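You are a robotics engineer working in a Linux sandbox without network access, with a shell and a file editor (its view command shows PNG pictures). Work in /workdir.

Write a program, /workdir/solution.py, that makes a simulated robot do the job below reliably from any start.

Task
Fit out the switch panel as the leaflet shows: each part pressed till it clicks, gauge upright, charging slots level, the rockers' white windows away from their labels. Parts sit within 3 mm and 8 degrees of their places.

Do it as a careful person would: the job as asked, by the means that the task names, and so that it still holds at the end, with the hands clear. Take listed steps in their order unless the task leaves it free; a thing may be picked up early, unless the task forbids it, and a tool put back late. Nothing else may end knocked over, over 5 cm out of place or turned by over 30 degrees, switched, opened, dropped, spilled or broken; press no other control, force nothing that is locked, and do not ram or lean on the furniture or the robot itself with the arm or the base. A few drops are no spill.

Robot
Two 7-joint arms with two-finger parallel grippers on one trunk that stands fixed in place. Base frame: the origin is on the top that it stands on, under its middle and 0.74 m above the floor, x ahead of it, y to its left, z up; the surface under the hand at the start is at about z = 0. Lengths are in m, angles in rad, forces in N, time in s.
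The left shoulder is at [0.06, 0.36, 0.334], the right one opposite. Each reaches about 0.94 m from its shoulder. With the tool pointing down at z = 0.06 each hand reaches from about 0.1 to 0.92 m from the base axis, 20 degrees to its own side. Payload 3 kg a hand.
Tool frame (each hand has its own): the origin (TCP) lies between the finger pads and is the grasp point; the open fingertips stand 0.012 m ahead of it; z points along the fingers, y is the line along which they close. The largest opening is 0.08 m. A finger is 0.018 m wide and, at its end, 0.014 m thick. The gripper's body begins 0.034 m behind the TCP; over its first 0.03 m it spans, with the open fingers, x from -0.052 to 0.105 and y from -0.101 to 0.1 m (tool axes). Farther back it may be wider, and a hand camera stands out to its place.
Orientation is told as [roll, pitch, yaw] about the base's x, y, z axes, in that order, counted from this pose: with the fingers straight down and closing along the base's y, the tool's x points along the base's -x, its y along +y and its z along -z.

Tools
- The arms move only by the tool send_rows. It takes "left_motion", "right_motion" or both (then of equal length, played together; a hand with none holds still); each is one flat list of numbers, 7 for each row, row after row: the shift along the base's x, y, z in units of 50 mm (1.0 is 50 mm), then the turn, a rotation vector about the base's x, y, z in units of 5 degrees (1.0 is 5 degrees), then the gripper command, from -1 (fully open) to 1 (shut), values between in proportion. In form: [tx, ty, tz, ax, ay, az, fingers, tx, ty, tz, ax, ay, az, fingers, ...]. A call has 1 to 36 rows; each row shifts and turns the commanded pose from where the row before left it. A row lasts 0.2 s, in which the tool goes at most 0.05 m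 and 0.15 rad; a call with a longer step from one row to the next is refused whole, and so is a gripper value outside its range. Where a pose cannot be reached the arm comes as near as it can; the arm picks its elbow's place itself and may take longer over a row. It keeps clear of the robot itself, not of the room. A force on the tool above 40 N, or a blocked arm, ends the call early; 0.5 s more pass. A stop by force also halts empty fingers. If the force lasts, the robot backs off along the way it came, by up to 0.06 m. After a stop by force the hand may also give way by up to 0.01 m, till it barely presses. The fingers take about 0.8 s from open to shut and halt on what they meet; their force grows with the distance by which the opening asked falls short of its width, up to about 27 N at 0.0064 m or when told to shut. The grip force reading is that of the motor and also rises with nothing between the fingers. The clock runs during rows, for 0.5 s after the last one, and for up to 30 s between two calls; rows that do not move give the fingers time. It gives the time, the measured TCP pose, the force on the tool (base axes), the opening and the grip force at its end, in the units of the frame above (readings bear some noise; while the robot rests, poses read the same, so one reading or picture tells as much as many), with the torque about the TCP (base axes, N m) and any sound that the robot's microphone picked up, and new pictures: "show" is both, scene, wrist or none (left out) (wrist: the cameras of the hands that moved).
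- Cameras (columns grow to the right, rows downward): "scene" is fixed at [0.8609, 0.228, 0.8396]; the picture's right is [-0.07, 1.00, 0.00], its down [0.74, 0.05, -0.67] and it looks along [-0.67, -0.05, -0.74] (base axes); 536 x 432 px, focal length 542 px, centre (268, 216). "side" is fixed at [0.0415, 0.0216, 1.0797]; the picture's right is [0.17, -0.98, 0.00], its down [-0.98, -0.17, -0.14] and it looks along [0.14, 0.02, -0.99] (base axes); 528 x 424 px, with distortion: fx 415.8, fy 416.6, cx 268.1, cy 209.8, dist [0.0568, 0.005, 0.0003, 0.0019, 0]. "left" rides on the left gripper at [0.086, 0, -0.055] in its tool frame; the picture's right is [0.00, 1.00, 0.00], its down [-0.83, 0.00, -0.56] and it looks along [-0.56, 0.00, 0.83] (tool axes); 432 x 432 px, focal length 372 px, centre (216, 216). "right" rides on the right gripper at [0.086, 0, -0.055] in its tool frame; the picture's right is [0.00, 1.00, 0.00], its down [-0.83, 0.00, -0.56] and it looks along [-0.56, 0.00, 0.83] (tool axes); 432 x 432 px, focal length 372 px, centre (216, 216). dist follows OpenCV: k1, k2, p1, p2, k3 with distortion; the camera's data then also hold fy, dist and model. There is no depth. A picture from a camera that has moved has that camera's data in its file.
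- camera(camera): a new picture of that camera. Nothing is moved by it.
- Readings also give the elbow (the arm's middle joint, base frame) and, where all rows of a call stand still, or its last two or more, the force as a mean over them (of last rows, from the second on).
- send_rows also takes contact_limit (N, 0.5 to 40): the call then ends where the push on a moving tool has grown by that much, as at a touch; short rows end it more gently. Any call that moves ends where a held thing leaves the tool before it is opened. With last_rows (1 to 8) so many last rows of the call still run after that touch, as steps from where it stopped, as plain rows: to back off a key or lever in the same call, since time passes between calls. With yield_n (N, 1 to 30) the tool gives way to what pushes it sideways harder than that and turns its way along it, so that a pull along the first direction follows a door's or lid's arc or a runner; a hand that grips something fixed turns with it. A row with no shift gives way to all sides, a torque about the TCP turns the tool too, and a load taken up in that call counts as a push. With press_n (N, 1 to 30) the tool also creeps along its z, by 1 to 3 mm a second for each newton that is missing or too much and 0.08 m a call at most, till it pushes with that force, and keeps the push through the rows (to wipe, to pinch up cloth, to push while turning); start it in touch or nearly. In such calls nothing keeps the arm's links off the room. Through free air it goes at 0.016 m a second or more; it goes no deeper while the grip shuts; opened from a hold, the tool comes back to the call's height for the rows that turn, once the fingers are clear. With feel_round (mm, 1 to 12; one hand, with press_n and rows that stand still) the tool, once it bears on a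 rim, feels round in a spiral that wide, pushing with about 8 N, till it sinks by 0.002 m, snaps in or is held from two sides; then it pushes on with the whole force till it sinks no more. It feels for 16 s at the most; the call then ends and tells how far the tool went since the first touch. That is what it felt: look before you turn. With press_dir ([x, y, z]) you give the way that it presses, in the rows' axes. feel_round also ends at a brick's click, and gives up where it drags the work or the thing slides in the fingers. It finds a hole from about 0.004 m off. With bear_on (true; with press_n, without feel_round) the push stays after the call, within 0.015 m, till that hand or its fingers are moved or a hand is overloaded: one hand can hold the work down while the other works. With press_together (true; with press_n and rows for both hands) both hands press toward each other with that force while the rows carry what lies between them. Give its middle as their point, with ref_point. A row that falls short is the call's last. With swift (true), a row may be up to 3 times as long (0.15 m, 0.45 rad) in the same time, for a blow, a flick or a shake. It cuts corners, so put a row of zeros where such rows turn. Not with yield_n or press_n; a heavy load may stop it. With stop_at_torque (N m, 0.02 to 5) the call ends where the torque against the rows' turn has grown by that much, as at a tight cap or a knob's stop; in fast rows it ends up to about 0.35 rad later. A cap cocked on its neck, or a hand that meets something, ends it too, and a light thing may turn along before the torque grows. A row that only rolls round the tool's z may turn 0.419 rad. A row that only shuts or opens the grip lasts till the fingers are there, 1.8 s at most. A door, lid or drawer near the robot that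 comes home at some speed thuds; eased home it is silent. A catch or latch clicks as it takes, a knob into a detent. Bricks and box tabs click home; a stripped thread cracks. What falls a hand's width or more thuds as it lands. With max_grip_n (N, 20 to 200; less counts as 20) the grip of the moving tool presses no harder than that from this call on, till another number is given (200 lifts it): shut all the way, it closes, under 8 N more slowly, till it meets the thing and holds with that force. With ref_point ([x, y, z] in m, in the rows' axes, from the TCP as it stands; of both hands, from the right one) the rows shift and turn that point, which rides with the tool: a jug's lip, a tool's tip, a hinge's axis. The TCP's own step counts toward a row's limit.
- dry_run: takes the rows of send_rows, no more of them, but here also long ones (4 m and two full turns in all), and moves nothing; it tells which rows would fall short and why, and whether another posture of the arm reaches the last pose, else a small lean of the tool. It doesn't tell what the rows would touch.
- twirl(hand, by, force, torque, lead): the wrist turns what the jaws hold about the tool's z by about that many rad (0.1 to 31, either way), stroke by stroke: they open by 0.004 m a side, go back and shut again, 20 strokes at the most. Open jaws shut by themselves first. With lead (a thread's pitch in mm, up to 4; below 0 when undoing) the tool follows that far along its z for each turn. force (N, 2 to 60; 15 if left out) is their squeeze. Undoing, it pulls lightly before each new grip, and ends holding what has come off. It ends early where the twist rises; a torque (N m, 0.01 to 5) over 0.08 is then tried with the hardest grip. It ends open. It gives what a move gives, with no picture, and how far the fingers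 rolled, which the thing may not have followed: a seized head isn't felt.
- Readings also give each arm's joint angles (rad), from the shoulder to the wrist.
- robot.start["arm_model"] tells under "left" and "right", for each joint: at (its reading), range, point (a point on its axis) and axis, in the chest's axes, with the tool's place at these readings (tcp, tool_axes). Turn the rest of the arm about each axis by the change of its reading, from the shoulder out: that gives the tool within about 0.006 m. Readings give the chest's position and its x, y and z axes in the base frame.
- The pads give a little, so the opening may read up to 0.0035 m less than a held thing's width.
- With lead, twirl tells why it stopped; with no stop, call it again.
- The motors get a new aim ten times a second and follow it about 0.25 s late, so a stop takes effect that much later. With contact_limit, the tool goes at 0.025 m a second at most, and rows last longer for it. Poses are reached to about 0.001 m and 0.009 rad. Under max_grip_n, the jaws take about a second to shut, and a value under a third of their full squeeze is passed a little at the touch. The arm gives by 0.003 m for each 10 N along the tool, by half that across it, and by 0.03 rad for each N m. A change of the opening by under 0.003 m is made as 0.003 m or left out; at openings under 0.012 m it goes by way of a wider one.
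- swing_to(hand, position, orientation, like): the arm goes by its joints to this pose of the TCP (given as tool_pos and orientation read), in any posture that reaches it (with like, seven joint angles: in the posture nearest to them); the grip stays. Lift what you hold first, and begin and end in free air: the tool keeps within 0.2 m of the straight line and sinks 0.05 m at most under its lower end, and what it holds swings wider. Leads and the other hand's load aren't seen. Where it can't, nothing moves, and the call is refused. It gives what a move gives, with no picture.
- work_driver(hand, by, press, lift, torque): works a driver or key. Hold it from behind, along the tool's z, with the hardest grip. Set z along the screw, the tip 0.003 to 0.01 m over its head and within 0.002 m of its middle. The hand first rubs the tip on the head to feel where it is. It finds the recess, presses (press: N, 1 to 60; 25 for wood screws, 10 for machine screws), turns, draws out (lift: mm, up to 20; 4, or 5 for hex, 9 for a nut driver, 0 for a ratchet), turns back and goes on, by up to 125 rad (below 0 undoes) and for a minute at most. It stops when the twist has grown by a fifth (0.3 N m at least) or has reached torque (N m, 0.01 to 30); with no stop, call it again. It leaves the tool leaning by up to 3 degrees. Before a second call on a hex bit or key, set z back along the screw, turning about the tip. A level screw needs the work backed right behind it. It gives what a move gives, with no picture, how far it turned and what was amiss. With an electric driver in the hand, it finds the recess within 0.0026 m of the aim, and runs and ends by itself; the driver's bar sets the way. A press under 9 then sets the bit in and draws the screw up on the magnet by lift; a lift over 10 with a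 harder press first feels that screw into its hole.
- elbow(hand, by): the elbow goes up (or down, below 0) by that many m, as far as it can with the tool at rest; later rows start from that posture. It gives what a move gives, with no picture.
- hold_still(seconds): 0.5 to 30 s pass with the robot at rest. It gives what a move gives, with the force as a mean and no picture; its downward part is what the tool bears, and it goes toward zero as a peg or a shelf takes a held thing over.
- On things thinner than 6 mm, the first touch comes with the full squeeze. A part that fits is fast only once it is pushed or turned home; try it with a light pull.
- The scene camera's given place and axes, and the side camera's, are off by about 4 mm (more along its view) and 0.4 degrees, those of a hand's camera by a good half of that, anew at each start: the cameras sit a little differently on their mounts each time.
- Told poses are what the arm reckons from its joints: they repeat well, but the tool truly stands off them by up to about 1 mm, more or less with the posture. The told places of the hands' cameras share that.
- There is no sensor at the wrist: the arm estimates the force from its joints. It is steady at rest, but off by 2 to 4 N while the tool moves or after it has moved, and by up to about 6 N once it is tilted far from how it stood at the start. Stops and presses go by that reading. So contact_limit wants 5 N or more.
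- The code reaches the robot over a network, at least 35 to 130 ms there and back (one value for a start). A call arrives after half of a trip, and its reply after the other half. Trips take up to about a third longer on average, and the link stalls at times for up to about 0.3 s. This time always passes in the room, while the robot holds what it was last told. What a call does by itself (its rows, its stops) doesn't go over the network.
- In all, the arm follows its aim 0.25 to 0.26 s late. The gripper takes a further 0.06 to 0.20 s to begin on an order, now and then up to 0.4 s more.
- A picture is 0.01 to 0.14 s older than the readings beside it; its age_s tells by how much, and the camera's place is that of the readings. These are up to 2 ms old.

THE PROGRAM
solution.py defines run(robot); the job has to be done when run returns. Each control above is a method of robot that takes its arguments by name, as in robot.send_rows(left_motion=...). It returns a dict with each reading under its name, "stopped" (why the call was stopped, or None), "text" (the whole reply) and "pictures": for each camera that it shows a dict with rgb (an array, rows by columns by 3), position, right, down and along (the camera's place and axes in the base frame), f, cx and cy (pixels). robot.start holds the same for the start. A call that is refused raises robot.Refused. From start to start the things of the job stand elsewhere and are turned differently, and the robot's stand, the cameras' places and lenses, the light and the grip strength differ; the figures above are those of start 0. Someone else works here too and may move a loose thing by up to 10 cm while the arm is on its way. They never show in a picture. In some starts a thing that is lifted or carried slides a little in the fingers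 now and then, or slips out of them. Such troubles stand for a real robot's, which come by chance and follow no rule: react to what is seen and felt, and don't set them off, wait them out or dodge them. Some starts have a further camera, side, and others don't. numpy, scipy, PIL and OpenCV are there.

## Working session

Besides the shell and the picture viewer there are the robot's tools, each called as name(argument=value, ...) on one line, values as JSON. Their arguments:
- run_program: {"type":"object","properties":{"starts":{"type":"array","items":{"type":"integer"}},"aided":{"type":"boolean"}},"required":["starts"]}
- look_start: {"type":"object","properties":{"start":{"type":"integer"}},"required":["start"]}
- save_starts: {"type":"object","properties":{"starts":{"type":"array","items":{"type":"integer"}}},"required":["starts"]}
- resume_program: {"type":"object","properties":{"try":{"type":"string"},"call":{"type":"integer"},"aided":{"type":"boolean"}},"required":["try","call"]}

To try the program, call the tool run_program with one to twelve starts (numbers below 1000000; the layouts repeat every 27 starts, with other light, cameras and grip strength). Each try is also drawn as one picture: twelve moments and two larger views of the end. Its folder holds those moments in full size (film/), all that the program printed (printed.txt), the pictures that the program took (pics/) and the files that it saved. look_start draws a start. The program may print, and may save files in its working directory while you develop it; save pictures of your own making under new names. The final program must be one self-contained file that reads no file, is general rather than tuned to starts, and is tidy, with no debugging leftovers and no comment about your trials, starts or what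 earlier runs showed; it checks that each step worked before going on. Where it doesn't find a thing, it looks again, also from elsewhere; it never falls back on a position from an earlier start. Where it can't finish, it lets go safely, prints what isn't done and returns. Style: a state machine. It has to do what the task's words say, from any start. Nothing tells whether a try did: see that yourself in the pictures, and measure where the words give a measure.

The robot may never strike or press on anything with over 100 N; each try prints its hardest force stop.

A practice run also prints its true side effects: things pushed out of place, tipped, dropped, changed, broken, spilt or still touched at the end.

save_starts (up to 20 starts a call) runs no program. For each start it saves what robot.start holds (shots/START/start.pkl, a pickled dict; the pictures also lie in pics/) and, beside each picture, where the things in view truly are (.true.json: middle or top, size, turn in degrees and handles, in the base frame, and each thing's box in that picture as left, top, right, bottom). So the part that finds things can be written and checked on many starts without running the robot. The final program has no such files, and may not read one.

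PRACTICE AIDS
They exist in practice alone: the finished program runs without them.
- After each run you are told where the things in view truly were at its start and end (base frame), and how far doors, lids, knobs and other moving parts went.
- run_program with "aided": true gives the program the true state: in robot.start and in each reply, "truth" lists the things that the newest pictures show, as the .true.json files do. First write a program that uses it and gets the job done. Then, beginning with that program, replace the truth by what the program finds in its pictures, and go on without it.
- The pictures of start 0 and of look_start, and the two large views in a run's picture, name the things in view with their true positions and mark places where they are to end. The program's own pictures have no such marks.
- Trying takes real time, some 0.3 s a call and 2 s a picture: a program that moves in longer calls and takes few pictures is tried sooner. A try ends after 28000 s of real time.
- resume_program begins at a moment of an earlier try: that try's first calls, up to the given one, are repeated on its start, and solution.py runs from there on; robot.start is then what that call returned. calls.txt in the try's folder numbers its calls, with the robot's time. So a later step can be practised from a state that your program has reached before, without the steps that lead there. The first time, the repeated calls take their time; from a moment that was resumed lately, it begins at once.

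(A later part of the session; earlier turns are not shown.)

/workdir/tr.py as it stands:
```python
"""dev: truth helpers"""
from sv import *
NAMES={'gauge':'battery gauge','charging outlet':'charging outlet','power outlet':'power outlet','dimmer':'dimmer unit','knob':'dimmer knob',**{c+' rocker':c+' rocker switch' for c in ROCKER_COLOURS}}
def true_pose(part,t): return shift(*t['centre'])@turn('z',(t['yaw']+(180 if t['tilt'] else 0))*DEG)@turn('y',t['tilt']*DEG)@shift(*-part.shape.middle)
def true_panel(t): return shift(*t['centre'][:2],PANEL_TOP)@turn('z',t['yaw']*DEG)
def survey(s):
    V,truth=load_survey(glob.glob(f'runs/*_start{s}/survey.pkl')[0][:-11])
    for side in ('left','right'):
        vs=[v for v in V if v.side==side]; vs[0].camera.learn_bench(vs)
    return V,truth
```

```bash
cd /workdir && sed -n 1701,2249p solution.py
```

```text
    def retake(self, giver, T, like):
        """The head grasp for the part as it is seen held out at T, nearly by the planned move; or None."""
        options = [(gap(like.tool, T @ grasp.tool)[1], grasp) for _, grasp in self.takings(giver, giver.hold, giver.grasp.width)]
        for angle, grasp in sorted(options, key=lambda option: option[0]):
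            if like.resembles(like.arm, T @ grasp.tool) and self.seating(like.arm, grasp, inverse(grasp.tool)):
                return grasp

    def sequel_cost(self, arm, grasp):
        """What it costs to get the part from this grasp into its seat; None if that cannot be done."""
        hold = inverse(grasp.tool)
        if grasp.kind == "head":
            seating = self.seating(arm, grasp, hold)
            return seating and seating.cost
        key = (arm, *np.round(np.r_[grasp.tool[2], grasp.width] + 1e-6, 3)) if self.part.round and not self.part.marks else (arm, grasp)
        if key not in self.meetings:
            self.meetings[key] = self.meeting(arm, grasp, hold)
        return self.meetings[key] and self.meetings[key].cost

    def reach_for(self, T, grasp, like):
        """The moves, one for each arm that can, which put the open fingers round the part resting at T."""
        tool, cloud = T @ grasp.tool, carry(inverse(grasp.tool), self.part.shape.cloud[::2])
        passing = (cloud - np.arange(0, 0.035, 0.005)[:, None, None] * tool[2, :3]).reshape(-1, 3)
        fits = []
        for opening, cost in self.openings(tool, grasp.width):
            room = hand_gap(passing, opening)
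            fits += [(cost + 5 * ramp(room, 3 * MM, 1.5 * MM), opening)] if room > 1.5 * MM else []
            if room > 3 * MM:
                break
        just_over = carry(T, self.part.shape.corners)[:, 2].max() - tool[2, 3] + 0.024
        for arm in self.arms if fits else ():
            cost, opening = min(fits)
            for rise, extra in ((RISE, 0), (just_over, 3)) if not like or like.resembles(arm, tool) else ():
                way = self.way_down(arm, tool, opening, cloud, rise)
                if way:
                    yield Move(arm, grasp, way, opening, grasp.cost + cost + extra + way.cost)
                    break

    def hopeful(self, tools, like):
        """Which tool poses pass a quick test of the hand against the bench and the robot's fixed parts."""
        chain = self.arms[0].chain
        fixed, hand = np.vstack([POST] + [arm.chain.foot for arm in self.arms]), chain.ball_links == 8
        body = carry(np.float32(tools), np.float32(hand_points(0)[0][::13]))
        keep = np.flatnonzero((body[..., 2] > self.relief.widened(TIGHT[2])[cells(body)]).all(1) & (tools[:, 2, 2] < -0.45))
        keep = keep[ball_gap(carry(tools[keep], chain.ball_centres[hand]), chain.ball_radii[hand], fixed[:, :3], fixed[:, 3]) > BODY_GAP]
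        return [index for index in keep if not like or like.resembles(like.arm, tools[index])]

    def pick(self, T, like=None, tries=16):
        """The move that picks the part at T so that it can be seated, or None."""
        def work_out(least, grasp):
            moves = [(move, self.sequel_cost(move.arm, grasp)) for move in self.reach_for(T, grasp, like)]
            moves = [replace(move, cost=move.cost + least - grasp.cost + sequel) for move, sequel in moves if sequel is not None]
            return min(moves, key=lambda move: move.cost, default=None)

        tools = T @ np.array([grasp.tool for grasp in self.part.grasps])
        rolls = abs(tools[:, 2, 1])
        costs = [grasp.cost + HAND_OVER_COST * (grasp.kind == "body") for grasp in self.part.grasps] + 6 * rolls + self.snag_cost(tools)
        return cheapest([(costs[index], self.part.grasps[index]) for index in self.hopeful(tools, like) if rolls[index] < 0.3], work_out, tries)

    def rough_pick(self, T, like=None):
        """A move that gets hold of the part at T somehow, to shift it on the bench; or None.

        Tool poses are drawn at random. Until one works with ease, more are drawn: half anew, half round those that came the nearest.
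        """
        def draw(count):
            draws = random.triangular([-np.pi, -0.9, -0.5, -1.2, -1.2], 0, [np.pi, 1.4, 0.5, 1.2, 1.2], (count, 5))
            draws[:, 0] = random.uniform(-np.pi, np.pi, count)
            if like:
                draws[:, :3] = Rotation.from_matrix((like.tool @ DOWN)[:3, :3]).as_euler("ZYX") + 0.1 * random.normal(size=(count, 3))
            return draws

        def work_out(least, index):
            grasp = self.part.rough_grasp(inverse(T) @ tools[index])
            if grasp:
                lacks[index] = max(0, -self.relief.spare(T @ grasp.tool, grasp.width + 8 * MM, TIGHT)[0])
            moves = self.reach_for(T, grasp, like) if lacks[index] == 0 else ()
            return min((replace(move, cost=move.cost + least) for move in moves), key=lambda move: move.cost, default=None)

        middle, top = carry(T, self.part.shape.middle), carry(T, self.part.shape.corners)[:, 2].max()
        random, found, reach = self.arms[0].random, [], max(10 * MM, 0.45 * self.part.shape.radius)
        draws = draw(20000)
        for _ in range(6):
            yaw, pitch, roll, aside, rise = draws.T
            tools = turn("z", yaw) @ turn("y", pitch) @ turn("x", roll) @ DOWN
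            tools[:, :3, 3] = middle + reach * aside[:, None] * tools[:, :3, 0]
            tools[:, 2, 3] += 0.7 * (top - middle[2]) + reach * rise
            costs = abs(pitch) / (25 * DEG) + abs(roll) / (7 * DEG) + 2 * abs(aside) + abs(rise) + self.snag_cost(tools)
            lacks = np.ones(len(tools))
            hopeful = np.array(self.hopeful(tools, like), int)
            hopeful = np.r_[hopeful[np.argsort(costs[hopeful])][:200], random.permutation(hopeful)[:200]]
            found += filter(None, [cheapest([(costs[index], index) for index in set(hopeful)], work_out, 60 + 340 * bool(found))])
            if any(move.cost < EASY_COST for move in found) or not len(hopeful):
                break
            nearest = hopeful[np.argsort((lacks + costs * 0.3 * MM)[hopeful] + random.uniform(0, 5 * MM, len(hopeful)))[:40]]
            draws = np.vstack([draw(15000), draws[random.choice(nearest, 3000)] + random.normal(size=(3000, 5)) * [0.12, 0.15, 0.09, 0.25, 0.25]])
        return min(found, key=lambda move: move.cost, default=None)

    def free_spots(self):
        """Bare places on the bench, those with much room and near the middle first."""
        room, airy = (ndimage.distance_transform_edt(self.relief.widened(1) < height) * CELL for height in (3 * MM, 50 * MM))
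        places = cell_points()
        merit = np.minimum(room, 0.055) + 0.4 * np.minimum(airy, 0.12) - 0.12 * np.linalg.norm((places - MIDDLE) * [1.5, 1, 0], axis=2)
        for centre, radius in ROBOT_FEET:
            merit -= 0.5 * np.maximum(radius + 0.1 - np.linalg.norm(places[..., :2] - centre, axis=2), 0)
        peaks = (merit == widen(merit, 12)) & (room > self.part.shape.radius + 4 * MM) & (places[..., 0] > 0.12)
        return places[peaks][np.argsort(-merit[peaks])[:8]]

    def laying(self, arm, grasp, hold):
        """The move that lays the held part down, if possible where it can be picked for seating; or None.

        Where the hand cannot bring it into a steady pose, it is set down as it hangs, to topple as it may.
        """
        def awkwardness(rest):
            tool = rest @ inverse(hold)
            return (carry(tool, hand)[:, 2].min() < 0.5 * MM, np.arccos(-tool[2, 2]) - 40 * DEG * (rest[2, 2] > 0.99))

        hand, load = np.vstack(hand_points(round(grasp.width / MM) + 8)), carry(hold, self.part.shape.cloud[::3])
        spins = turn("z", np.arange(0, 360, 5 if self.part.round else 90) * DEG)
        rests = np.concatenate([rest @ spins[::1 if self.part.body[1] == self.part.body[-1] else 2] for rest in self.part.rests])
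        hanging = shift(z=MM + np.vstack([hand, load])[:, 2].max()) @ DOWN @ hold
        moves = []
        for rest, (rank, spot) in itertools.product((min(rests, key=awkwardness), hanging), enumerate(self.free_spots())):
            if any(move.cost < 15 + 2 * rank or rest is hanging for move in moves):
                break
            for T in shift(*spot) @ turn("z", np.arange(0, 360, 30) * DEG) @ rest:
                tool = T @ inverse(hold)
                fits = next(self.openings(shift(z=2 * MM) @ tool, grasp.width), None)
                way = fits and self.way_down(arm, tool, fits[0], load, RISE)
                if way:
                    sequel = rest is not hanging and self.pick(T, tries=0)
                    cost = rank + fits[1] + way.cost + self.snag_cost(tool) + (sequel.cost if sequel else 100)
                    moves.append(Move(arm, grasp, way, fits[0], cost))
        return min(moves, key=lambda move: move.cost, default=None)


# =========================================================================== the state machine

# Where the left hand's camera stands in a survey, and what it looks at; the right hand mirrors this.
SURVEY = [((0.66, 0.62, 0.50), (0.33, 0.66, 0)), ((0.70, 0.36, 0.50), (0.33, 0.38, 0)), ((0.70, 0.10, 0.50), (0.33, 0.12, 0)),
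          ((0.45, 0.14, 0.50), (0.33, 0.14, 0)), ((0.32, -0.02, 0.47), (0.25, 0.34, 0)), ((0.14, 0.10, 0.50), (0.36, 0.12, 0)),
          ((0.32, 0.36, 0.47), (0.22, 0.00, 0)), ((0.20, 0.42, 0.50), (0.38, 0.42, 0)), ((0.34, 0.28, 0.47), (0.27, 0.62, 0)),
          ((0.36, 0.68, 0.47), (0.27, 0.40, 0)), ((0.20, 0.70, 0.50), (0.30, 0.70, 0))]
MOST_SETBACKS = 12  # for one part
OVER_SEAT = 5 * MM  # how far over its seat a part is aligned
NEAR_SEAT = 9 * MM  # how far from its place a part that stands in its seat may be
TOUCHES = np.array([(0, 0), (-1.8, 0), (1.8, 0), (0, 1.5), (0, -1.5)]) * MM  # where the hole is tried for, along and across the hand
PUSHES = 19, 27, 37  # with which a part is pressed, one after the other, till it clicks
GOOD_MATCH, SURE_MATCH = 0.45, 0.55  # shares of edges that have to fit: in general, and for a plain part that is to be picked


class Job:
    """Each state is a method that gives the next state. A setback leads to the state `recover`."""

    def __init__(self, robot):
        self.link, self.bench = Link(robot), Bench()
        self.arms = [Arm(self.link, side) for side in ("left", "right")]
        self.arms[0].other, self.arms[1].other = self.arms[::-1]
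        self.part = self.bench.parts[0]
        self.move = self.offer_way = None  # what is planned
        self.trouble, self.snags, self.survey_due = None, [], True
        self.surveys = self.setbacks = self.setbacks_in_hand = self.misses = self.presses_left = 0
        self.clicks = np.inf  # how many had been heard when the part was lowered into its seat
        self.faults = []

    def run(self):
        state = self.raise_hands
        while state:
            try:
                state = state()
            except Setback as trouble:
                self.trouble, state = trouble, self.recover

    # ------------------------------------------------------------------------------- helpers

    @property
    def holder(self):
        return next((arm for arm in self.arms if arm.part), None)

    @property
    def clicked(self):
        return self.link.clicks > self.clicks

    @property
    def in_seat(self):
        return gap(self.part.pose, self.bench.panel @ self.part.seat)[0] < NEAR_SEAT

    def planner(self):
        return Planner(self.bench, self.arms, self.part, self.snags)

    def park(self):
        relief = self.bench.relief()
        arms = sorted(self.arms, key=lambda arm: -arm.pose[1, 3] * arm.outward)
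        with contextlib.suppress(Setback):
            arms[0].park(relief)
        for arm in arms[::-1]:
            arm.park(relief)

    def enter(self, arm, way, corner=0):
        """Send one arm along a way, with the other one standing aside."""
        relief = self.bench.relief()
        try:
            arm.other.travel(way.other_q, relief)
        except Refusal:
            arm.park(relief)
            arm.other.travel(way.other_q, relief)
        arm.enter(way, relief, corner)

    def look_from(self, arm, eye, target):
        """A view of the target from the eye, or None if the arm cannot get there."""
        relief = self.bench.relief()
        way = viewpoint(arm, eye, target, relief)
        with contextlib.suppress(Setback):
            if way:
                arm.travel(way.postures[0], relief)
                return arm.view()

    def see_seat(self, view, T):
        """The pose of the part's seat as a close view shows it, with the part at T; brings the panel's pose up to date."""
        bench, seat = self.bench, self.bench.panel @ self.part.seat
        hidden = view.screen([(self.part.shape.solids, T)] + [(part.shape.solids, bench.panel @ part.seat) for part in bench.seated])
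        seen, match = fit(PANEL, bench.panel, [(view, hidden)], seat, [3 * MM, 3 * MM, 1.5 * MM, 0.006, 0.006, 0.02])
        if match < GOOD_MATCH:
            raise Missing("the panel is not where it was")
        seen = seen @ self.part.seat
        bench.panel = shift(*seen[:2, 3], seat[2, 3]) @ turn("z", heading(seen)) @ inverse(self.part.seat)
        return seen

    def see_held(self, holder, *views):
        """The pose of a held part as close views from either hand show it; brings its hold up to date."""
        hands = [(hand_solids(round(arm.opening / MM)), arm.pose) for arm in self.arms]
        sights = [(view, view.screen([hand for arm, hand in zip(self.arms, hands) if arm.camera is not view.camera])) for view in views]
        look = functools.partial(fit, self.part.shape, holder.pose @ holder.hold, sights, holder.pose)
        T, match = look([3.5 * MM, 1.2 * MM, 3.5 * MM, 0.02, 0.1, 0.02])
        if match < 0.7:  # it may have slid a long way in the fingers
            slid_far = look([5 * MM, 1.2 * MM, 5 * MM, 0.02, 0.4, 0.02])
            T, match = slid_far if slid_far[1] > match + 0.12 else (T, match)
        if match < GOOD_MATCH or not has_its_colour(self.part, T, views):
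            raise Setback(f"the {self.part.name} cannot be made out in the {holder.side} hand")
        T = turned_by_marks(self.part, T, views)
        holder.hold = inverse(holder.pose) @ T
        return T

    def nearest_turn(self, seat, T):
        """The seat, turned in the permitted way that is nearest to the part's pose T."""
        if len(self.part.turns) > 4:
            return seat @ turn("z", heading(inverse(seat) @ T))
        return min(seat @ turn("z", np.array(self.part.turns) * DEG), key=lambda turned: gap(turned, T)[1])

    # -------------------------------------------------------------------------------- states

    def raise_hands(self):
        for arm in self.arms:
            arm.move(shift(z=max(0, 0.38 - arm.pose[2, 3])) @ arm.pose)
        return self.survey

    def survey(self):
        """Look at the whole bench from many sides, and closely round the place where a part was missed."""
        self.move, views = None, []
        self.park()
        random, place = np.random.default_rng(self.surveys), self.part.last_place
        ring = [] if place is None else carry(shift(*place[:2]) @ turn("z", np.arange(8) * 45 * DEG + self.surveys), np.array([[0.22, 0, 0.4], [0, 0, 0]]))
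        for arm in self.arms:
            stations = np.array(SURVEY) * [1, arm.outward, 1] + random.uniform(-1, 1, (len(SURVEY), 2, 3)) * [[min(self.surveys, 2) * 0.025], [0]]
            own = list(filter(None, (self.look_from(arm, *station) for station in stations)))
            if not own:
                raise Missing(f"the {arm.side} hand got no view of the bench")
            arm.camera.learn_bench(own)
            close = [self.look_from(arm, *station) for station in ring]
            ring = [station for station, view in zip(ring, close) if not view]
            views += own + list(filter(None, close))
            arm.park(self.bench.relief())
        self.surveys += 1
        self.bench.study(views, [arm.part for arm in self.arms])
        self.survey_due = False
        return self.choose

    def choose(self):
        """Plan how to pick the next part of the leaflet, or how to press it if it waits in its seat."""
        self.move, self.setbacks_in_hand, self.clicks = None, 0, np.inf
        if self.survey_due:
            return self.survey
        if self.holder:
            return self.decide
        part = next((part for part in self.bench.parts if not part.seated), None)
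        if part is None:
            return self.finish
        if part is not self.part:
            self.part, self.setbacks, self.presses_left, self.snags = part, 0, 0, []
        if part.pose is None:
            raise Missing(f"the {part.name} is not in sight")
        planner = self.planner()
        self.move = planner.pressing() if self.presses_left and self.in_seat else None
        if self.move:
            self.clicks = self.link.clicks
            return self.approach
        if not planner.can_seat():
            part.last_place = (self.bench.panel @ part.seat)[:3, 3]
            raise Missing(f"there is no room at the {part.name}'s seat")
        self.move = planner.pick(part.pose)
        if not self.move or planner.snag_cost(self.move.tool) > 20:
            self.move = planner.rough_pick(part.pose) or self.move
        if not self.move or planner.snag_cost(self.move.tool) > 35:
            self.bench.doubt(part)
            self.move, self.snags = None, [(tool, aversion / 2) for tool, aversion in self.snags]
            raise Missing(f"there is no room to pick the {part.name}")
        return self.approach

    def approach(self):
        self.move.arm.set_fingers(self.move.opening)
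        self.enter(self.move.arm, self.move.way)
        return self.inspect if self.move.grasp else self.check

    def inspect(self):
        """Measure the part from just above it, and fit the planned move to it."""
        part, view = self.part, self.move.arm.view()
        middle = carry(part.pose, part.shape.middle)
        sigmas = [3 * MM, 3 * MM, 1.5 * MM, 0.06, 0.06, 0.08] if part.leans else [4 * MM, 4 * MM, 0.3 * MM, 0.005, 0.005, 0.08]
        T, match = fit(part.shape, part.pose, [(view, view.screen(self.bench.near(middle, part)))], shift(*middle), sigmas)
        if match < (GOOD_MATCH if part.marks else SURE_MATCH) + 0.1 * part.leans or not has_its_colour(part, T, [view]):
            self.bench.doubt(part)
            self.move = None
            raise Missing(f"the {part.name} is not where it was")
        part.pose = turned_by_marks(part, T, [view])
        planner = self.planner()
        self.move = (planner.rough_pick if self.move.grasp.kind == "rough" else planner.pick)(part.pose, like=self.move)
        if not self.move:
            raise Refusal(f"the {part.name} has to be picked another way")
        return self.pick

    def pick(self):
        arm, part = self.move.arm, self.part
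        gate, hover, tool = self.move.way.path
        arm.rehearse(hover, tool, hover, gate)
        arm.set_fingers(self.move.opening)
        arm.way_out = [hover, gate]
        arm.move(hover, between(hover, tool, 0.3))
        arm.move(tool, contact_limit=10)
        arm.take(part, part.pose, self.move.grasp)
        if self.in_seat and arm.push(shift(z=0.01) @ tool, pace=1.5 * MM, contact_limit=6):
            return self.leave_in_seat
        part.pose = None
        arm.leave()
        return self.decide

    def leave_in_seat(self):
        """A part that holds against a light pull is left where it is, or the panel would come along."""
        arm, self.part.seated = self.move.arm, True
        self.faults.append(f"the {self.part.name} sits fast but was not heard to click")
        arm.push(self.move.tool)
        arm.let_go(self.move.opening - arm.grasp.width)
        arm.leave()
        return self.choose

    def decide(self):
        """Plan what to do with the held part: seat it, hand it over or else lay it down to be picked anew."""
        arm, planner = self.holder, self.planner()
        self.move = None
        if self.setbacks_in_hand < 3:
            self.move = planner.seating(arm, arm.grasp, arm.hold)
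            if self.move:
                return self.carry_to_seat
            meeting = arm.grasp.kind == "body" and planner.meeting(arm, arm.grasp, arm.hold)
            if meeting:
                self.offer_way, self.move = meeting.offer, meeting.take
                return self.hold_out
        return self.lay_down

    def hold_out(self):
        taker = self.move.arm
        self.enter(taker.other, self.offer_way, corner=1)
        taker.set_fingers(self.move.opening)
        taker.enter(self.move.way, self.bench.relief())
        return self.hand_over

    def hand_over(self):
        """Both cameras measure the part twice while the taker comes to take its head; then the giver lets go."""
        taker, giver = self.move.arm, self.move.arm.other
        T = self.see_held(giver, giver.view(), taker.view())
        grasp = self.planner().retake(giver, T, self.move)
        if not grasp:
            raise Setback(f"the {self.part.name} has to be handed over another way")
        taker.set_fingers(min(grasp.width + 14 * MM, WIDEST))
        taker.move(T @ grasp.tool @ shift(z=-0.035))
        T = self.see_held(giver, giver.view(), taker.view())
        taker.way_out.insert(0, T @ grasp.tool @ shift(z=-0.035))
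        taker.move(taker.way_out[0], T @ grasp.tool, contact_limit=10)
        taker.take(self.part, T, grasp)
        giver.let_go(16 * MM)
        giver.leave()
        taker.way_out.pop()
        taker.leave()
        self.setbacks_in_hand = 0
        return self.decide

    def lay_down(self):
        arm, part = self.holder, self.part
        self.move = self.planner().laying(arm, arm.grasp, arm.hold)
        if not self.move:
            raise Missing(f"there is no room to lay the {part.name} down")
        self.enter(arm, self.move.way)
        arm.move(shift(z=0.02) @ self.move.tool)
        arm.push(shift(z=0.5 * MM) @ self.move.tool, contact_limit=7)
        laid = self.move.tool @ arm.hold
        arm.let_go(self.move.opening - arm.grasp.width)
        views = []
        for rise in 0.07, 0.12:
            with contextlib.suppress(Stall):
                arm.move(shift(z=rise) @ self.move.tool)
            views.append(arm.view())
        arm.way_out = arm.way_out[-1:]
        arm.leave()
        self.bench.find_again(part, laid[:3, 3] * [1, 1, 0], views)
        self.setbacks += 1
        return self.choose if self.setbacks <= MOST_SETBACKS else self.finish

    def carry_to_seat(self):
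        self.enter(self.move.arm, self.move.way)
        self.misses = 0
        return self.sight

    def sight(self):
        """From well above, measure how the part is held and where its seat is, and fit the planned move to that."""
        arm, view = self.move.arm, self.move.arm.view()
        T = self.see_held(arm, view)
        seat = self.see_seat(view, T)
        move = self.planner().seating(arm, arm.grasp, arm.hold, like=self.move)
        if not (move and self.part.marks_read):
            raise Setback(f"the {self.part.name} cannot be seated as it is held")
        gate, hover, tool = move.way.path
        arm.rehearse(hover, tool, hover, gate)
        self.move, arm.way_out = move, [hover, gate]
        goal = self.nearest_turn(seat, move.tool @ arm.hold) @ shift(z=self.part.depth + OVER_SEAT) @ inverse(T) @ arm.aim
        arm.move(shift(z=move.rise - self.part.depth - OVER_SEAT) @ goal, shift(z=0.01) @ goal)
        arm.move(goal, contact_limit=10)
        return self.align

    def align(self):
        """Bring the part's tip just over its seat, measuring both in the same pictures."""
        arm = self.move.arm
        for _ in range(4):
            view = arm.view()
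            T = self.see_held(arm, view)
            goal = self.nearest_turn(self.see_seat(view, T), T) @ shift(z=self.part.depth + OVER_SEAT)
            tip = shift(z=-self.part.depth * self.part.has_stem)
            error = step_of(inverse(goal @ tip) @ T @ tip)
            if np.hypot(*error[:2]) < 0.6 * MM and abs(error[2]) < 2 * MM and np.linalg.norm(error[3:]) < 1.2 * DEG:
                break
            goal = goal @ inverse(T) @ arm.aim
            arm.move(shift(z=8 * MM) @ goal, shift(z=4 * MM) @ goal, goal)
        return self.lower

    def lower(self):
        """Lower the part into its seat. While it bears on the rim, lift it and try a little to each side; then align it anew."""
        arm, over = self.move.arm, self.move.arm.aim
        drop = self.part.depth + OVER_SEAT - max(2.5 * MM, self.move.short)
        across = unit(over[:3, 1] * [1, 1, 0])
        self.clicks = self.link.clicks
        for aside in TOUCHES @ [np.cross([0, 0, 1], across), across]:
            if aside.any():
                arm.push(shift(*aside) @ over)
            if arm.sink(shift(z=-drop) @ shift(*aside) @ over) or self.clicked:
                return self.release
            arm.push(shift(z=over[2, 3] - arm.aim[2, 3]) @ arm.aim)
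        self.misses += 1
        if self.misses > 1:
            raise Setback(f"the {self.part.name} does not go into its seat")
        return self.align

    def release(self):
        """Let the part go before it clicks, since its snap would jerk a hand that grips it."""
        arm, self.presses_left = self.move.arm, 2
        self.part.pose = shift(z=-self.move.short) @ arm.pose @ arm.hold
        arm.let_go(self.move.opening - arm.grasp.width)
        arm.move(shift(z=min(0.05, self.move.rise) - self.move.short) @ arm.aim)
        return self.check

    def check(self):
        """See how the part sits. Till it has clicked it is pressed, from a posture that gives, or else picked anew."""
        arm, part, view = self.move.arm, self.part, self.move.arm.view()
        seat = self.see_seat(view, part.pose)
        T, match = fit(part.shape, self.nearest_turn(seat, part.pose), [(view, view.screen())], seat, [0.7 * MM, 0.7 * MM, 2 * MM, 0.02, 0.02, 0.02])
        T = turned_by_marks(part, T, [view])
        distance, angle = gap(self.nearest_turn(seat, T), T)
        if self.clicked:
            part.seated = True
            print(f"The {part.name} has clicked, {distance / MM:.1f} mm and {angle / DEG:.1f} degrees from its place.")
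            if match > GOOD_MATCH and (distance > 3 * MM or angle > 8 * DEG):
                self.faults.append(f"the {part.name} does not sit true")
            arm.leave()
            return self.choose
        part.pose = self.bench.panel @ part.seat @ inverse(seat) @ T
        if distance > NEAR_SEAT or angle > 6 * DEG:
            self.presses_left = 0
            raise Setback(f"the {part.name} stands askew in its seat")
        if not self.presses_left:
            raise Setback(f"the {part.name} does not click")
        if self.move.grasp and arm.chain.leverage(arm.q) < LEAST_LEVERAGE and self.planner().pressing():
            arm.leave()
            return self.choose
        return self.press

    def press(self):
        """Press on the middle of the part's face with the fingertips, harder each time, till it clicks."""
        arm, over = self.move.arm, self.move.arm.aim
        self.presses_left -= 1
        touch, opening = self.part.touch(over)
        arm.set_fingers(opening)
        arm.move(shift(z=0.016) @ touch)
        for force in PUSHES:
            if not self.clicked:
                arm.press(touch, force)
        arm.move(over)
        arm.set_fingers(self.move.opening)
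        return self.check

    def recover(self):
        """Get both arms into free air, and go on from what is known then."""
        print(f"Setback: {self.trouble}.")
        self.part.seated |= self.clicked
        self.setbacks += self.trouble.burden
        self.setbacks_in_hand += self.trouble.burden
        if self.move:
            self.snags.append((self.move.tool, self.trouble.aversion))
            self.move = None
        if self.setbacks > MOST_SETBACKS + 3:
            return self.report
        if self.holder and self.part.seated:
            self.holder.let_go(8 * MM)
        for arm in sorted(self.arms, key=lambda arm: bool(arm.part)):
            arm.leave()
        if self.setbacks > MOST_SETBACKS:
            return self.lay_down if self.holder else self.finish
        if self.survey_due:
            return self.survey
        self.survey_due = isinstance(self.trouble, Missing)
        if self.holder:
            return self.lay_down if self.survey_due else self.decide
        return self.choose

    def finish(self):
        self.park()
        return self.report

    def report(self):
        faults = self.faults + [f"the {part.name} is not fitted" for part in self.bench.parts if not part.seated]
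        print("Not done: " + "; ".join(faults) + "." if faults else "All parts are fitted and have clicked.")


def run(robot):
    Job(robot).run()
```

run_program(starts=[400,401,402,403,404,405], aided=false)

```text
start 400: the program ran to its end; ended at 2506 s after 1485 calls; force stops 0; side effects: none; picture: runs/052_start400/film.png
truly, at the start (base frame, m): switch panel middle [0.27, -0.115, 0.026], turned -90.0 degrees; battery gauge middle [0.295, -0.355, 0.02], turned -146.0 degrees; charging outlet middle [0.119, -0.155, 0.021], turned -145.0 degrees; power outlet middle [0.496, -0.444, 0.015], turned 39.0 degrees; dimmer unit middle [0.39, -0.108, 0.016], turned 156.0 degrees; dimmer knob middle [0.461, -0.355, 0.01], turned 122.0 degrees; yellow rocker switch middle [0.362, 0.067, 0.012], turned 9.0 degrees; blue rocker switch middle [0.236, 0.116, 0.012], turned 79.0 degrees; green rocker switch middle [0.128, 0.217, 0.012], turned -67.0 degrees; red rocker switch middle [0.425, -0.195, 0.012], turned 118.0 degrees; leaflet middle [0.593, -0.122, 0.133], turned -90.0 degrees; red hose tail middle [0.381, 0.34, 0.031], turned -90.0 degrees; strainer bowl middle [0.3, 0.255, 0.028], turned -90.0 degrees; yellow hose tail middle [0.327, 0.34, 0.031], turned -90.0 degrees; hose tail holder middle [0.3, 0.34, 0.01], turned -90.0 degrees; blue hose tail middle [0.273, 0.34, 0.031], turned -90.0 degrees
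truly, at the end (base frame, m): switch panel middle [0.27, -0.115, 0.026], turned -90.0 degrees; battery gauge middle [0.306, -0.029, 0.043], turned -90.0 degrees; charging outlet middle [0.306, -0.1, 0.042], turned -90.0 degrees; power outlet middle [0.306, -0.155, 0.042], turned -175.0 degrees; dimmer unit middle [0.306, -0.211, 0.051], turned -90.0 degrees; dimmer knob middle [0.358, -0.187, 0.013], turned -67.0 degrees; yellow rocker switch middle [0.362, 0.067, 0.012], turned 9.0 degrees; blue rocker switch middle [0.236, 0.116, 0.012], turned 79.0 degrees; green rocker switch middle [0.128, 0.217, 0.012], turned -67.0 degrees; red rocker switch middle [0.428, -0.195, 0.012], turned 123.0 degrees
truly, parts that move: multimeter dial turns from 0 (shut) to 120 (open) degrees: 0 at the start, 0 to 0 on the way, 0 at the end; crimper pump lever turns from 0 (shut) to 40 (open) degrees: -0 at the start, -0 to -0 on the way, -0 at the end
The gauge has clicked, 0.1 mm and 0.3 degrees from its place.
The charging outlet has clicked, 0.7 mm and 0.4 degrees from its place.
Setback: the right fingers found 23 mm, not the power outlet.
Setback: the power outlet is not where it was.
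The power outlet has clicked, 0.9 mm and 0.4 degrees from its place.
The dimmer has clicked, 0.4 mm and 0.3 degrees from its place.
Setback: the knob slipped out of the right hand.
Setback: the knob slipped out of the left hand.
Setback: there is no room to pick the knob.
Setback: there is no room to pick the knob.
Setback: there is no room to pick the knob.
Setback: there is no room to pick the knob.
Setback: there is no room to pick the knob.
Setback: there is no room to pick the knob.
Setback: there is no room to pick the knob.
Setback: there is no room to pick the knob.
Setback: the knob is not in sight.
Setback: the knob is not where it was.
Setback: the knob is not where it was.
Not done: the knob is not fitted; the red rocker is not fitted; the green rocker is not fitted; the blue rocker is not fitted; the yellow rocker is not fitted.

start 401: the program ran to its end; ended at 1872 s after 1189 calls; force stops 0; side effects: none; picture: runs/052_start401/film.png
truly, at the start (base frame, m): switch panel middle [0.27, 0.085, 0.026], turned -90.0 degrees; battery gauge middle [0.178, -0.135, 0.02], turned 96.0 degrees; charging outlet middle [0.42, -0.001, 0.021], turned -169.0 degrees; power outlet middle [0.216, -0.21, 0.015], turned -177.0 degrees; dimmer unit middle [0.43, -0.136, 0.016], turned 168.0 degrees; dimmer knob middle [0.457, 0.067, 0.01], turned 76.0 degrees; yellow rocker switch middle [0.398, 0.098, 0.012], turned -83.0 degrees; blue rocker switch middle [0.264, 0.361, 0.012], turned 81.0 degrees; green rocker switch middle [0.414, 0.226, 0.012], turned -24.0 degrees; red rocker switch middle [0.13, -0.017, 0.012], turned 39.0 degrees; heat gun switch middle [0.867, -0.024, 0.219], turned to -24.0 degrees (shut -24.0, open 24.0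); leaflet middle [0.591, 0.101, 0.133], turned -90.0 degrees; strainer bowl middle [0.3, 0.455, 0.028], turned -90.0 degrees; red hose tail middle [0.381, 0.54, 0.031], turned -90.0 degrees; bench rag middle [0.9, -0.158, 0.162], its own corners [[0.999, -0.188, 0.161], [0.999, -0.188, 0.163], [0.803, -0.186, 0.163], [0.801, -0.186, 0.161]], 66% lying open; rack back board middle [0.39, -0.395, 0.049], turned -90.0 degrees
truly, at the end (base frame, m): switch panel middle [0.27, 0.085, 0.026], turned -90.0 degrees; battery gauge middle [0.306, 0.171, 0.043], turned -90.0 degrees; charging outlet middle [0.306, 0.1, 0.042], turned -90.0 degrees; power outlet middle [0.306, 0.045, 0.042], turned 110.0 degrees; dimmer unit middle [0.306, -0.011, 0.051], turned 90.0 degrees; dimmer knob middle [0.306, -0.011, 0.07], turned -38.0 degrees; yellow rocker switch middle [0.242, 0.169, 0.046], turned -90.0 degrees; blue rocker switch middle [0.242, 0.113, 0.046], turned -90.0 degrees; green rocker switch middle [0.242, 0.057, 0.046], turned -90.0 degrees; red rocker switch middle [0.242, 0.001, 0.046], turned -90.0 degrees
truly, parts that move: heat gun switch turns from -24 (shut) to 24 (open) degrees: -24 at the start, -24 to -24 on the way, -24 at the end
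The gauge has clicked, 0.1 mm and 0.2 degrees from its place.
The charging outlet has clicked, 1.2 mm and 0.7 degrees from its place.
The power outlet has clicked, 1.1 mm and 0.3 degrees from its place.
The dimmer has clicked, 0.9 mm and 0.4 degrees from its place.
Setback: the knob slipped out of the right hand.
Setback: the knob is not where it was.
The knob has clicked, 0.8 mm and 0.3 degrees from its place.
Setback: the red rocker slipped out of the left hand.
The red rocker has clicked, 0.8 mm and 0.1 degrees from its place.
Setback: the left fingers found 43 mm, not the green rocker.
Setback: no clear route for the left arm.
The green rocker has clicked, 0.2 mm and 0.9 degrees from its place.
Setback: the right arm was stopped in row 3 (right hand): the held thing left the tool; the commanded pose is now the measured one.
Setback: the blue rocker slipped out of the right hand.
The blue rocker has clicked, 0.5 mm and 0.8 degrees from its place.
The yellow rocker has clicked, 0.3 mm and 0.6 degrees from its place.
All parts are fitted and have clicked.

start 402: the program ran to its end; ended at 1239 s after 776 calls; force stops 0; side effects: none; picture: runs/052_start402/film.png
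truly, at the start (base frame, m): switch panel middle [0.242, -0.034, 0.026], turned -173.0 degrees; battery gauge middle [0.038, -0.149, 0.02], turned -70.0 degrees; charging outlet middle [0.257, -0.167, 0.021], turned -54.0 degrees; power outlet middle [0.205, -0.263, 0.015], turned -88.0 degrees; dimmer unit middle [0.444, -0.141, 0.016], turned 36.0 degrees; dimmer knob middle [0.297, -0.286, 0.01], turned -85.0 degrees; yellow rocker switch middle [0.378, 0.153, 0.012], turned -38.0 degrees; blue rocker switch middle [0.429, 0.073, 0.012], turned 69.0 degrees; green rocker switch middle [0.216, 0.102, 0.012], turned -17.0 degrees; red rocker switch middle [0.35, -0.177, 0.012], turned -126.0 degrees; leaflet middle [0.593, -0.017, 0.133], turned -89.0 degrees; strainer bowl middle [0.3, 0.305, 0.028], turned -90.0 degrees; red hose tail middle [0.381, 0.39, 0.031], turned -90.0 degrees; rack back board middle [0.39, -0.545, 0.049], turned -90.0 degrees; rack upright middle [0.267, -0.428, 0.058], turned -90.0 degrees; yellow hose tail middle [0.327, 0.39, 0.031], turned -90.0 degrees
truly, at the end (base frame, m): switch panel middle [0.243, -0.035, 0.026], turned -173.0 degrees; battery gauge middle [0.333, -0.06, 0.043], turned -172.0 degrees; charging outlet middle [0.263, -0.069, 0.042], turned -172.0 degrees; power outlet middle [0.208, -0.076, 0.042], turned 170.0 degrees; dimmer unit middle [0.153, -0.083, 0.051], turned 7.0 degrees; dimmer knob middle [0.153, -0.083, 0.07], turned 113.0 degrees; yellow rocker switch middle [0.323, 0.004, 0.046], turned -173.0 degrees; blue rocker switch middle [0.268, -0.004, 0.046], turned -173.0 degrees; green rocker switch middle [0.212, -0.011, 0.046], turned -173.0 degrees; red rocker switch middle [0.156, -0.018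, 0.046], turned -173.0 degrees
truly, parts that move: label printer cover turns from 0 (shut) to 110 (open) degrees: -0 at the start, -0 to -0 on the way, -0 at the end; label printer power button slides from 0 (shut) to 4 (open) mm: -0 at the start, -0 to -0 on the way, -0 at the end; label printer print button slides from 0 (shut) to 4 (open) mm: -0 at the start, -0 to -0 on the way, -0 at the end
The gauge has clicked, 0.1 mm and 0.5 degrees from its place.
The charging outlet has clicked, 1.1 mm and 0.6 degrees from its place.
Setback: the power outlet slipped out of the left hand.
The power outlet has clicked, 1.1 mm and 0.2 degrees from its place.
The dimmer has clicked, 1.3 mm and 0.4 degrees from its place.
The knob has clicked, 0.6 mm and 0.6 degrees from its place.
The red rocker has clicked, 1.9 mm and 0.8 degrees from its place.
The green rocker has clicked, 0.9 mm and 0.8 degrees from its place.
The blue rocker has clicked, 1.0 mm and 0.3 degrees from its place.
The yellow rocker has clicked, 0.6 mm and 1.4 degrees from its place.
All parts are fitted and have clicked.

start 403: the program ran to its end; ended at 1961 s after 1224 calls; force stops 0; side effects: none; picture: runs/052_start403/film.png
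truly, at the start (base frame, m): switch panel middle [0.227, 0.109, 0.026], turned 172.0 degrees; battery gauge middle [0.287, -0.215, 0.02], turned 79.0 degrees; charging outlet middle [0.455, -0.1, 0.021], turned -41.0 degrees; power outlet middle [0.476, -0.223, 0.015], turned 5.0 degrees; dimmer unit middle [0.3, -0.12, 0.016], turned -77.0 degrees; dimmer knob middle [0.331, -0.021, 0.01], turned -84.0 degrees; yellow rocker switch middle [0.432, 0.141, 0.012], turned -84.0 degrees; blue rocker switch middle [0.289, 0.341, 0.012], turned -89.0 degrees; green rocker switch middle [0.269, 0.275, 0.012], turned -23.0 degrees; red rocker switch middle [0.428, 0.23, 0.012], turned 102.0 degrees; heat gun switch middle [0.867, -0.074, 0.219], turned to -24.0 degrees (shut -24.0, open 24.0); red hose tail middle [0.381, 0.49, 0.031], turned -90.0 degrees; bench rag middle [0.9, -0.207, 0.162], its own corners [[1.0, -0.238, 0.161], [1.0, -0.237, 0.163], [0.803, -0.236, 0.163], [0.801, -0.236, 0.161]], 66% lying open; strainer bowl middle [0.3, 0.405, 0.028], turned -90.0 degrees; heat gun middle [0.892, -0.007, 0.193], turned 82.0 degrees; hose tail holder middle [0.3, 0.49, 0.01], turned -90.0 degrees
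truly, at the end (base frame, m): switch panel middle [0.228, 0.109, 0.026], turned 172.0 degrees; battery gauge middle [0.308, 0.061, 0.043], turned 172.0 degrees; charging outlet middle [0.238, 0.071, 0.042], turned 171.0 degrees; power outlet middle [0.183, 0.079, 0.042], turned 146.0 degrees; dimmer unit middle [0.128, 0.087, 0.051], turned -8.0 degrees; dimmer knob middle [0.128, 0.087, 0.07], turned -24.0 degrees; yellow rocker switch middle [0.315, 0.125, 0.046], turned 172.0 degrees; blue rocker switch middle [0.26, 0.133, 0.046], turned 172.0 degrees; green rocker switch middle [0.204, 0.141, 0.046], turned 172.0 degrees; red rocker switch middle [0.149, 0.149, 0.046], turned 172.0 degrees
truly, parts that move: heat gun switch turns from -24 (shut) to 24 (open) degrees: -24 at the start, -24 to -24 on the way, -24 at the end
Setback: the gauge slipped out of the left hand.
The gauge has clicked, 0.5 mm and 0.2 degrees from its place.
The charging outlet has clicked, 0.9 mm and 0.7 degrees from its place.
The power outlet has clicked, 1.5 mm and 0.2 degrees from its place.
The dimmer has clicked, 1.4 mm and 0.2 degrees from its place.
The knob has clicked, 0.1 mm and 0.1 degrees from its place.
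Setback: the red rocker slipped out of the right hand.
Setback: the red rocker slipped out of the right hand.
Setback: the red rocker is not where it was.
Setback: the red rocker slipped out of the left hand.
The red rocker has clicked, 0.7 mm and 1.3 degrees from its place.
The green rocker has clicked, 0.3 mm and 1.0 degrees from its place.
The blue rocker has clicked, 0.2 mm and 1.1 degrees from its place.
Setback: the yellow rocker slipped out of the left hand.
The yellow rocker has clicked, 0.4 mm and 0.3 degrees from its place.
All parts are fitted and have clicked.

start 404: the program ran to its end; ended at 1426 s after 881 calls; force stops 0; side effects: none; picture: runs/052_start404/film.png
truly, at the start (base frame, m): switch panel middle [0.175, -0.639, 0.026], turned -4.0 degrees; battery gauge middle [0.186, -0.491, 0.02], turned -67.0 degrees; charging outlet middle [0.49, -0.67, 0.021], turned -58.0 degrees; power outlet middle [0.323, -0.357, 0.015], turned -170.0 degrees; dimmer unit middle [0.359, -0.526, 0.016], turned 29.0 degrees; dimmer knob middle [0.359, -0.616, 0.01], turned -137.0 degrees; yellow rocker switch middle [0.401, -0.353, 0.012], turned -160.0 degrees; blue rocker switch middle [0.134, -0.225, 0.012], turned -63.0 degrees; green rocker switch middle [0.323, -0.182, 0.012], turned -151.0 degrees; red rocker switch middle [0.204, -0.162, 0.012], turned 4.0 degrees; leaflet middle [0.562, -0.36, 0.133], turned -88.0 degrees; rack upright middle [0.267, -0.778, 0.058], turned -90.0 degrees; red hose tail middle [0.381, 0.04, 0.031], turned -90.0 degrees; rack upright middle [0.267, -0.83, 0.058], turned -90.0 degrees; yellow hose tail middle [0.327, 0.04, 0.031], turned -90.0 degrees; strainer bowl middle [0.3, -0.045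, 0.028], turned -90.0 degrees
truly, at the end (base frame, m): switch panel middle [0.175, -0.638, 0.026], turned -4.0 degrees; battery gauge middle [0.091, -0.596, 0.043], turned -4.0 degrees; charging outlet middle [0.162, -0.601, 0.042], turned -4.0 degrees; power outlet middle [0.217, -0.604, 0.042], turned 29.0 degrees; dimmer unit middle [0.273, -0.608, 0.051], turned 176.0 degrees; dimmer knob middle [0.273, -0.608, 0.07], turned 157.0 degrees; yellow rocker switch middle [0.089, -0.66, 0.046], turned -4.0 degrees; blue rocker switch middle [0.145, -0.664, 0.046], turned -4.0 degrees; green rocker switch middle [0.201, -0.667, 0.046], turned -4.0 degrees; red rocker switch middle [0.256, -0.671, 0.046], turned -4.0 degrees; rack upright middle [0.267, -0.778, 0.058], turned -90.0 degrees
Setback: no clear route for the right arm.
Setback: no clear route for the right arm.
The gauge has clicked, 0.3 mm and 0.3 degrees from its place.
The charging outlet has clicked, 2.2 mm and 1.7 degrees from its place.
Setback: no clear route for the left arm.
The power outlet has clicked, 0.7 mm and 0.2 degrees from its place.
The dimmer has clicked, 0.6 mm and 0.3 degrees from its place.
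The knob has clicked, 0.3 mm and 0.2 degrees from its place.
Setback: the red rocker has to be handed over another way.
Setback: the red rocker has to be handed over another way.
The red rocker has clicked, 2.3 mm and 1.0 degrees from its place.
The green rocker has clicked, 0.3 mm and 0.6 degrees from its place.
Setback: the blue rocker is not in sight.
Setback: the blue rocker cannot be seated as it is held.
The blue rocker has clicked, 1.7 mm and 4.5 degrees from its place.
The yellow rocker has clicked, 1.5 mm and 4.6 degrees from its place.
All parts are fitted and have clicked.

start 405: the program ran to its end; ended at 2880 s after 1824 calls; force stops 0; side effects: none; picture: runs/052_start405/film.png
truly, at the start (base frame, m): switch panel middle [0.352, 0.154, 0.026], turned 179.0 degrees; battery gauge middle [0.221, -0.199, 0.02], turned -66.0 degrees; charging outlet middle [0.272, -0.069, 0.021], turned -18.0 degrees; power outlet middle [0.205, -0.013, 0.015], turned 84.0 degrees; dimmer unit middle [0.143, -0.192, 0.016], turned 42.0 degrees; dimmer knob middle [0.334, 0.014, 0.01], turned 48.0 degrees; yellow rocker switch middle [0.255, 0.312, 0.012], turned 22.0 degrees; blue rocker switch middle [0.083, 0.134, 0.012], turned -175.0 degrees; green rocker switch middle [0.449, 0.301, 0.012], turned -103.0 degrees; red rocker switch middle [0.171, 0.088, 0.012], turned -46.0 degrees; leaflet middle [0.597, 0.08, 0.133], turned -90.0 degrees; red hose tail middle [0.381, 0.54, 0.031], turned -90.0 degrees; heat gun middle [0.892, 0.043, 0.193], turned 82.0 degrees; strainer bowl middle [0.3, 0.455, 0.028], turned -90.0 degrees; yellow hose tail middle [0.327, 0.54, 0.031], turned -90.0 degrees; label printer cover middle [0.874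, 0.52, 0.205], turned to -0.0 degrees (shut 0.0, open 110.0)
truly, at the end (base frame, m): switch panel middle [0.354, 0.154, 0.026], turned 179.0 degrees; battery gauge middle [0.439, 0.117, 0.043], turned 173.0 degrees; charging outlet middle [0.368, 0.118, 0.042], turned -1.0 degrees; power outlet middle [0.313, 0.119, 0.042], turned 134.0 degrees; dimmer unit middle [0.257, 0.12, 0.051], turned -91.0 degrees; dimmer knob middle [0.257, 0.12, 0.07], turned 47.0 degrees; yellow rocker switch middle [0.438, 0.181, 0.046], turned 179.0 degrees; blue rocker switch middle [0.382, 0.182, 0.046], turned 179.0 degrees; green rocker switch middle [0.326, 0.183, 0.046], turned 179.0 degrees; red rocker switch middle [0.27, 0.184, 0.046], turned 179.0 degrees
truly, parts that move: label printer cover turns from 0 (shut) to 110 (open) degrees: -0 at the start, -0 to -0 on the way, -0 at the end; crimper pump lever turns from 0 (shut) to 40 (open) degrees: -0 at the start, -0 to -0 on the way, -0 at the end
The gauge has clicked, 0.2 mm and 6.2 degrees from its place.
Setback: the charging outlet slipped out of the left hand.
The charging outlet has clicked, 1.1 mm and 0.6 degrees from its place.
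The power outlet has clicked, 1.0 mm and 0.6 degrees from its place.
Setback: the dimmer slipped out of the left hand.
The dimmer has clicked, 1.4 mm and 0.2 degrees from its place.
The knob has clicked, 0.9 mm and 0.4 degrees from its place.
Setback: the red rocker slipped out of the left hand.
Setback: the red rocker slipped out of the left hand.
Setback: the red rocker slipped out of the right hand.
Setback: the red rocker slipped out of the right hand.
Setback: the right arm was stopped in row 2 (right hand): the arm was blocked; the commanded pose is now the measured one.
Setback: the red rocker slipped out of the right hand.
The red rocker has clicked, 0.7 mm and 0.2 degrees from its place.
Setback: the green rocker cannot be seated as it is held.
The green rocker has clicked, 0.9 mm and 1.1 degrees from its place.
Setback: the blue rocker slipped out of the left hand.
Setback: the blue rocker slipped out of the left hand.
The blue rocker has clicked, 1.0 mm and 0.7 degrees from its place.
Setback: the yellow rocker has to be handed over another way.
The yellow rocker has clicked, 0.8 mm and 0.7 degrees from its place.
All parts are fitted and have clicked.
```

View /workdir/runs/052_start400/film.png

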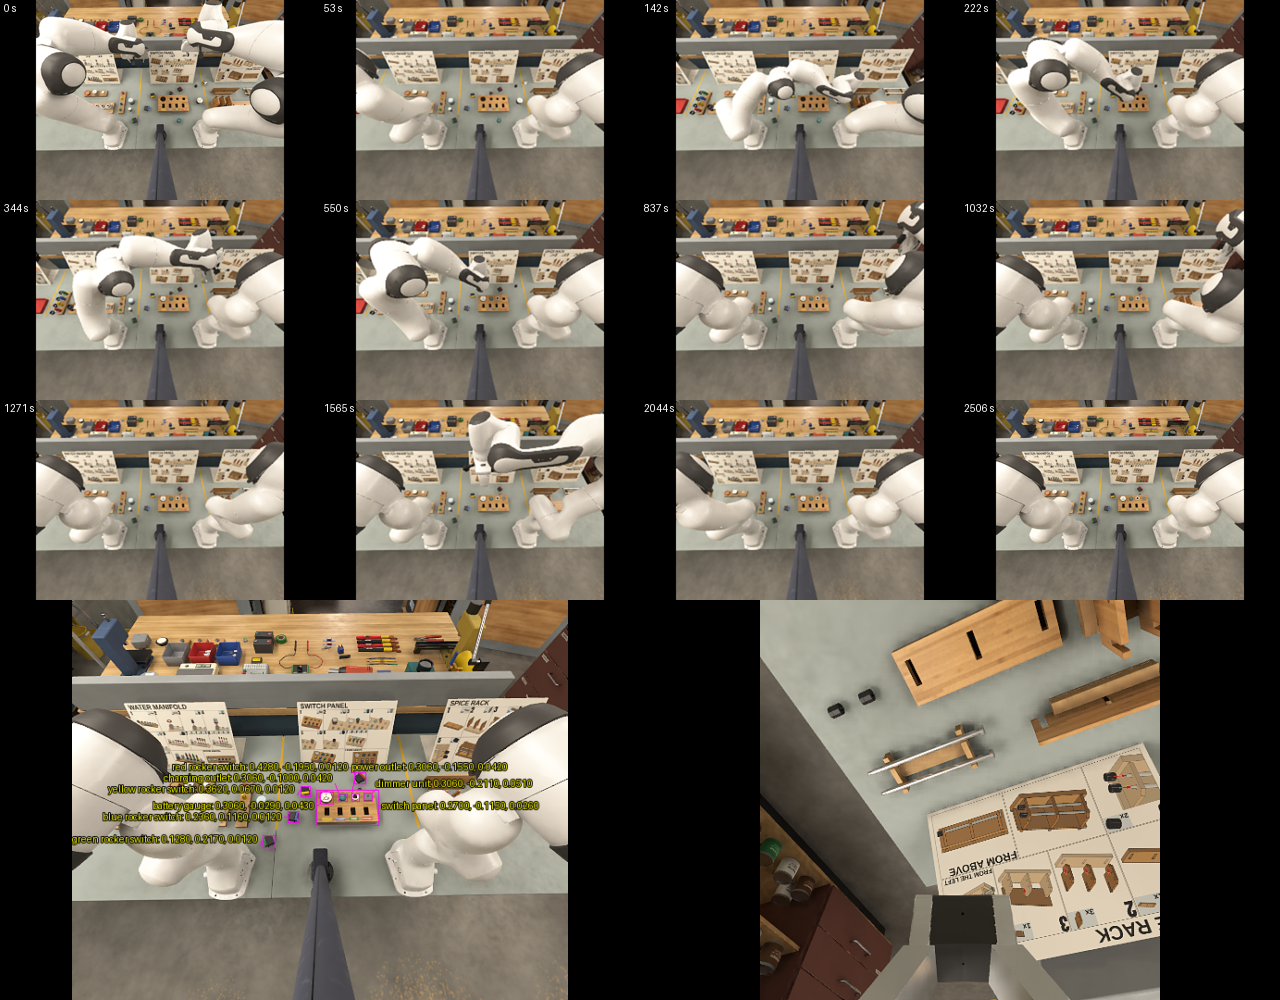

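```bash
cd /workdir && ls runs/052_start400 | head -20 && ls runs/052_start400/pics | wc -l && ls runs/052_start400/pics | tail -3 && head -c 600 runs/052_start400/calls.txt && cat dev_solution.py && cat st.py
```

```text
calls.txt
film
film.png
pics
printed.txt
solution.py
888
995_right.png
997_right.json
997_right.png
1 1.7 s send_rows
2 2.5 s send_rows
3 4.5 s swing_to
4 6.4 s swing_to
5 9.1 s swing_to
6 11.1 s swing_to
7 13.8 s swing_to
8 15.7 s swing_to
9 15.8 s camera
10 18.3 s swing_to
11 18.4 s camera
12 20.2 s swing_to
13 20.3 s camera
14 23.6 s swing_to
15 23.8 s camera
16 26.4 s swing_to
17 26.5 s camera
18 28.7 s swing_to
19 30.9 s swing_to
20 33.0 s swing_to
21 35.2 s swing_to
22 35.3 s camera
23 37.5 s swing_to
24 39.5 s swing_to
25 39.6 s camera
26 41.6 s swing_to
27 41.8 s camera
28 43.7 s swing_to
29 45.6 s swing_to
30 45.7 s camera
31 48.2 s swing_to
32 48.3 s camera
33 50.5 s swing_to
34 52import sys
sys.path.insert(0,'/workdir')
import devrun
def run(robot):
    devrun.run(robot,stop=lambda job,name: job.setbacks>8 or job.link.readings['clock']>3000)
from tr import *
import sys,time,devlog,glob
np.set_printoptions(linewidth=200,suppress=True,precision=3)
def state(run,n):
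    f=sorted(glob.glob(f'runs/{run}/st/{n:04d}_*.pkl') if isinstance(n,int) else [f'runs/{run}/st/{n}.pkl']); return pickle.load(open(f[0],'rb'))[0]
def reliefpic(b,m,f='v/a.png',R=90):
    r=b.relief().heights; im=cv2.applyColorMap((np.minimum(cv2.dilate(r,np.ones((2,2))),0.15)/0.15*255).astype(np.uint8),cv2.COLORMAP_TURBO)
    i,j=cells(m); im=cv2.resize(im[max(i-R,0):i+R,j-R:j+R][::-1,::-1],None,fx=3,fy=3,interpolation=cv2.INTER_NEAREST); cv2.imwrite(f,im); return im
def views_in(run,a,b,job):
    L=devlog.load('runs/'+run); st={}; V=[]; arms={x.side:x for x in job.arms}; truth={}
    for i,(name,k,o) in enumerate(L[:b+1]):
        st.update(o)
        if name=='camera' and i>=a:
            job.link.readings.update(st); arm=arms[k['camera']]
            V.append(View(o['pictures'][arm.side],arm.camera,arm.opening,np.vstack([arm.balls(hand=False),arm.other.balls()]))); V[-1].n=i
            for t in o.get('truth') or []: truth[t['name']]=t
    return V,truth
```

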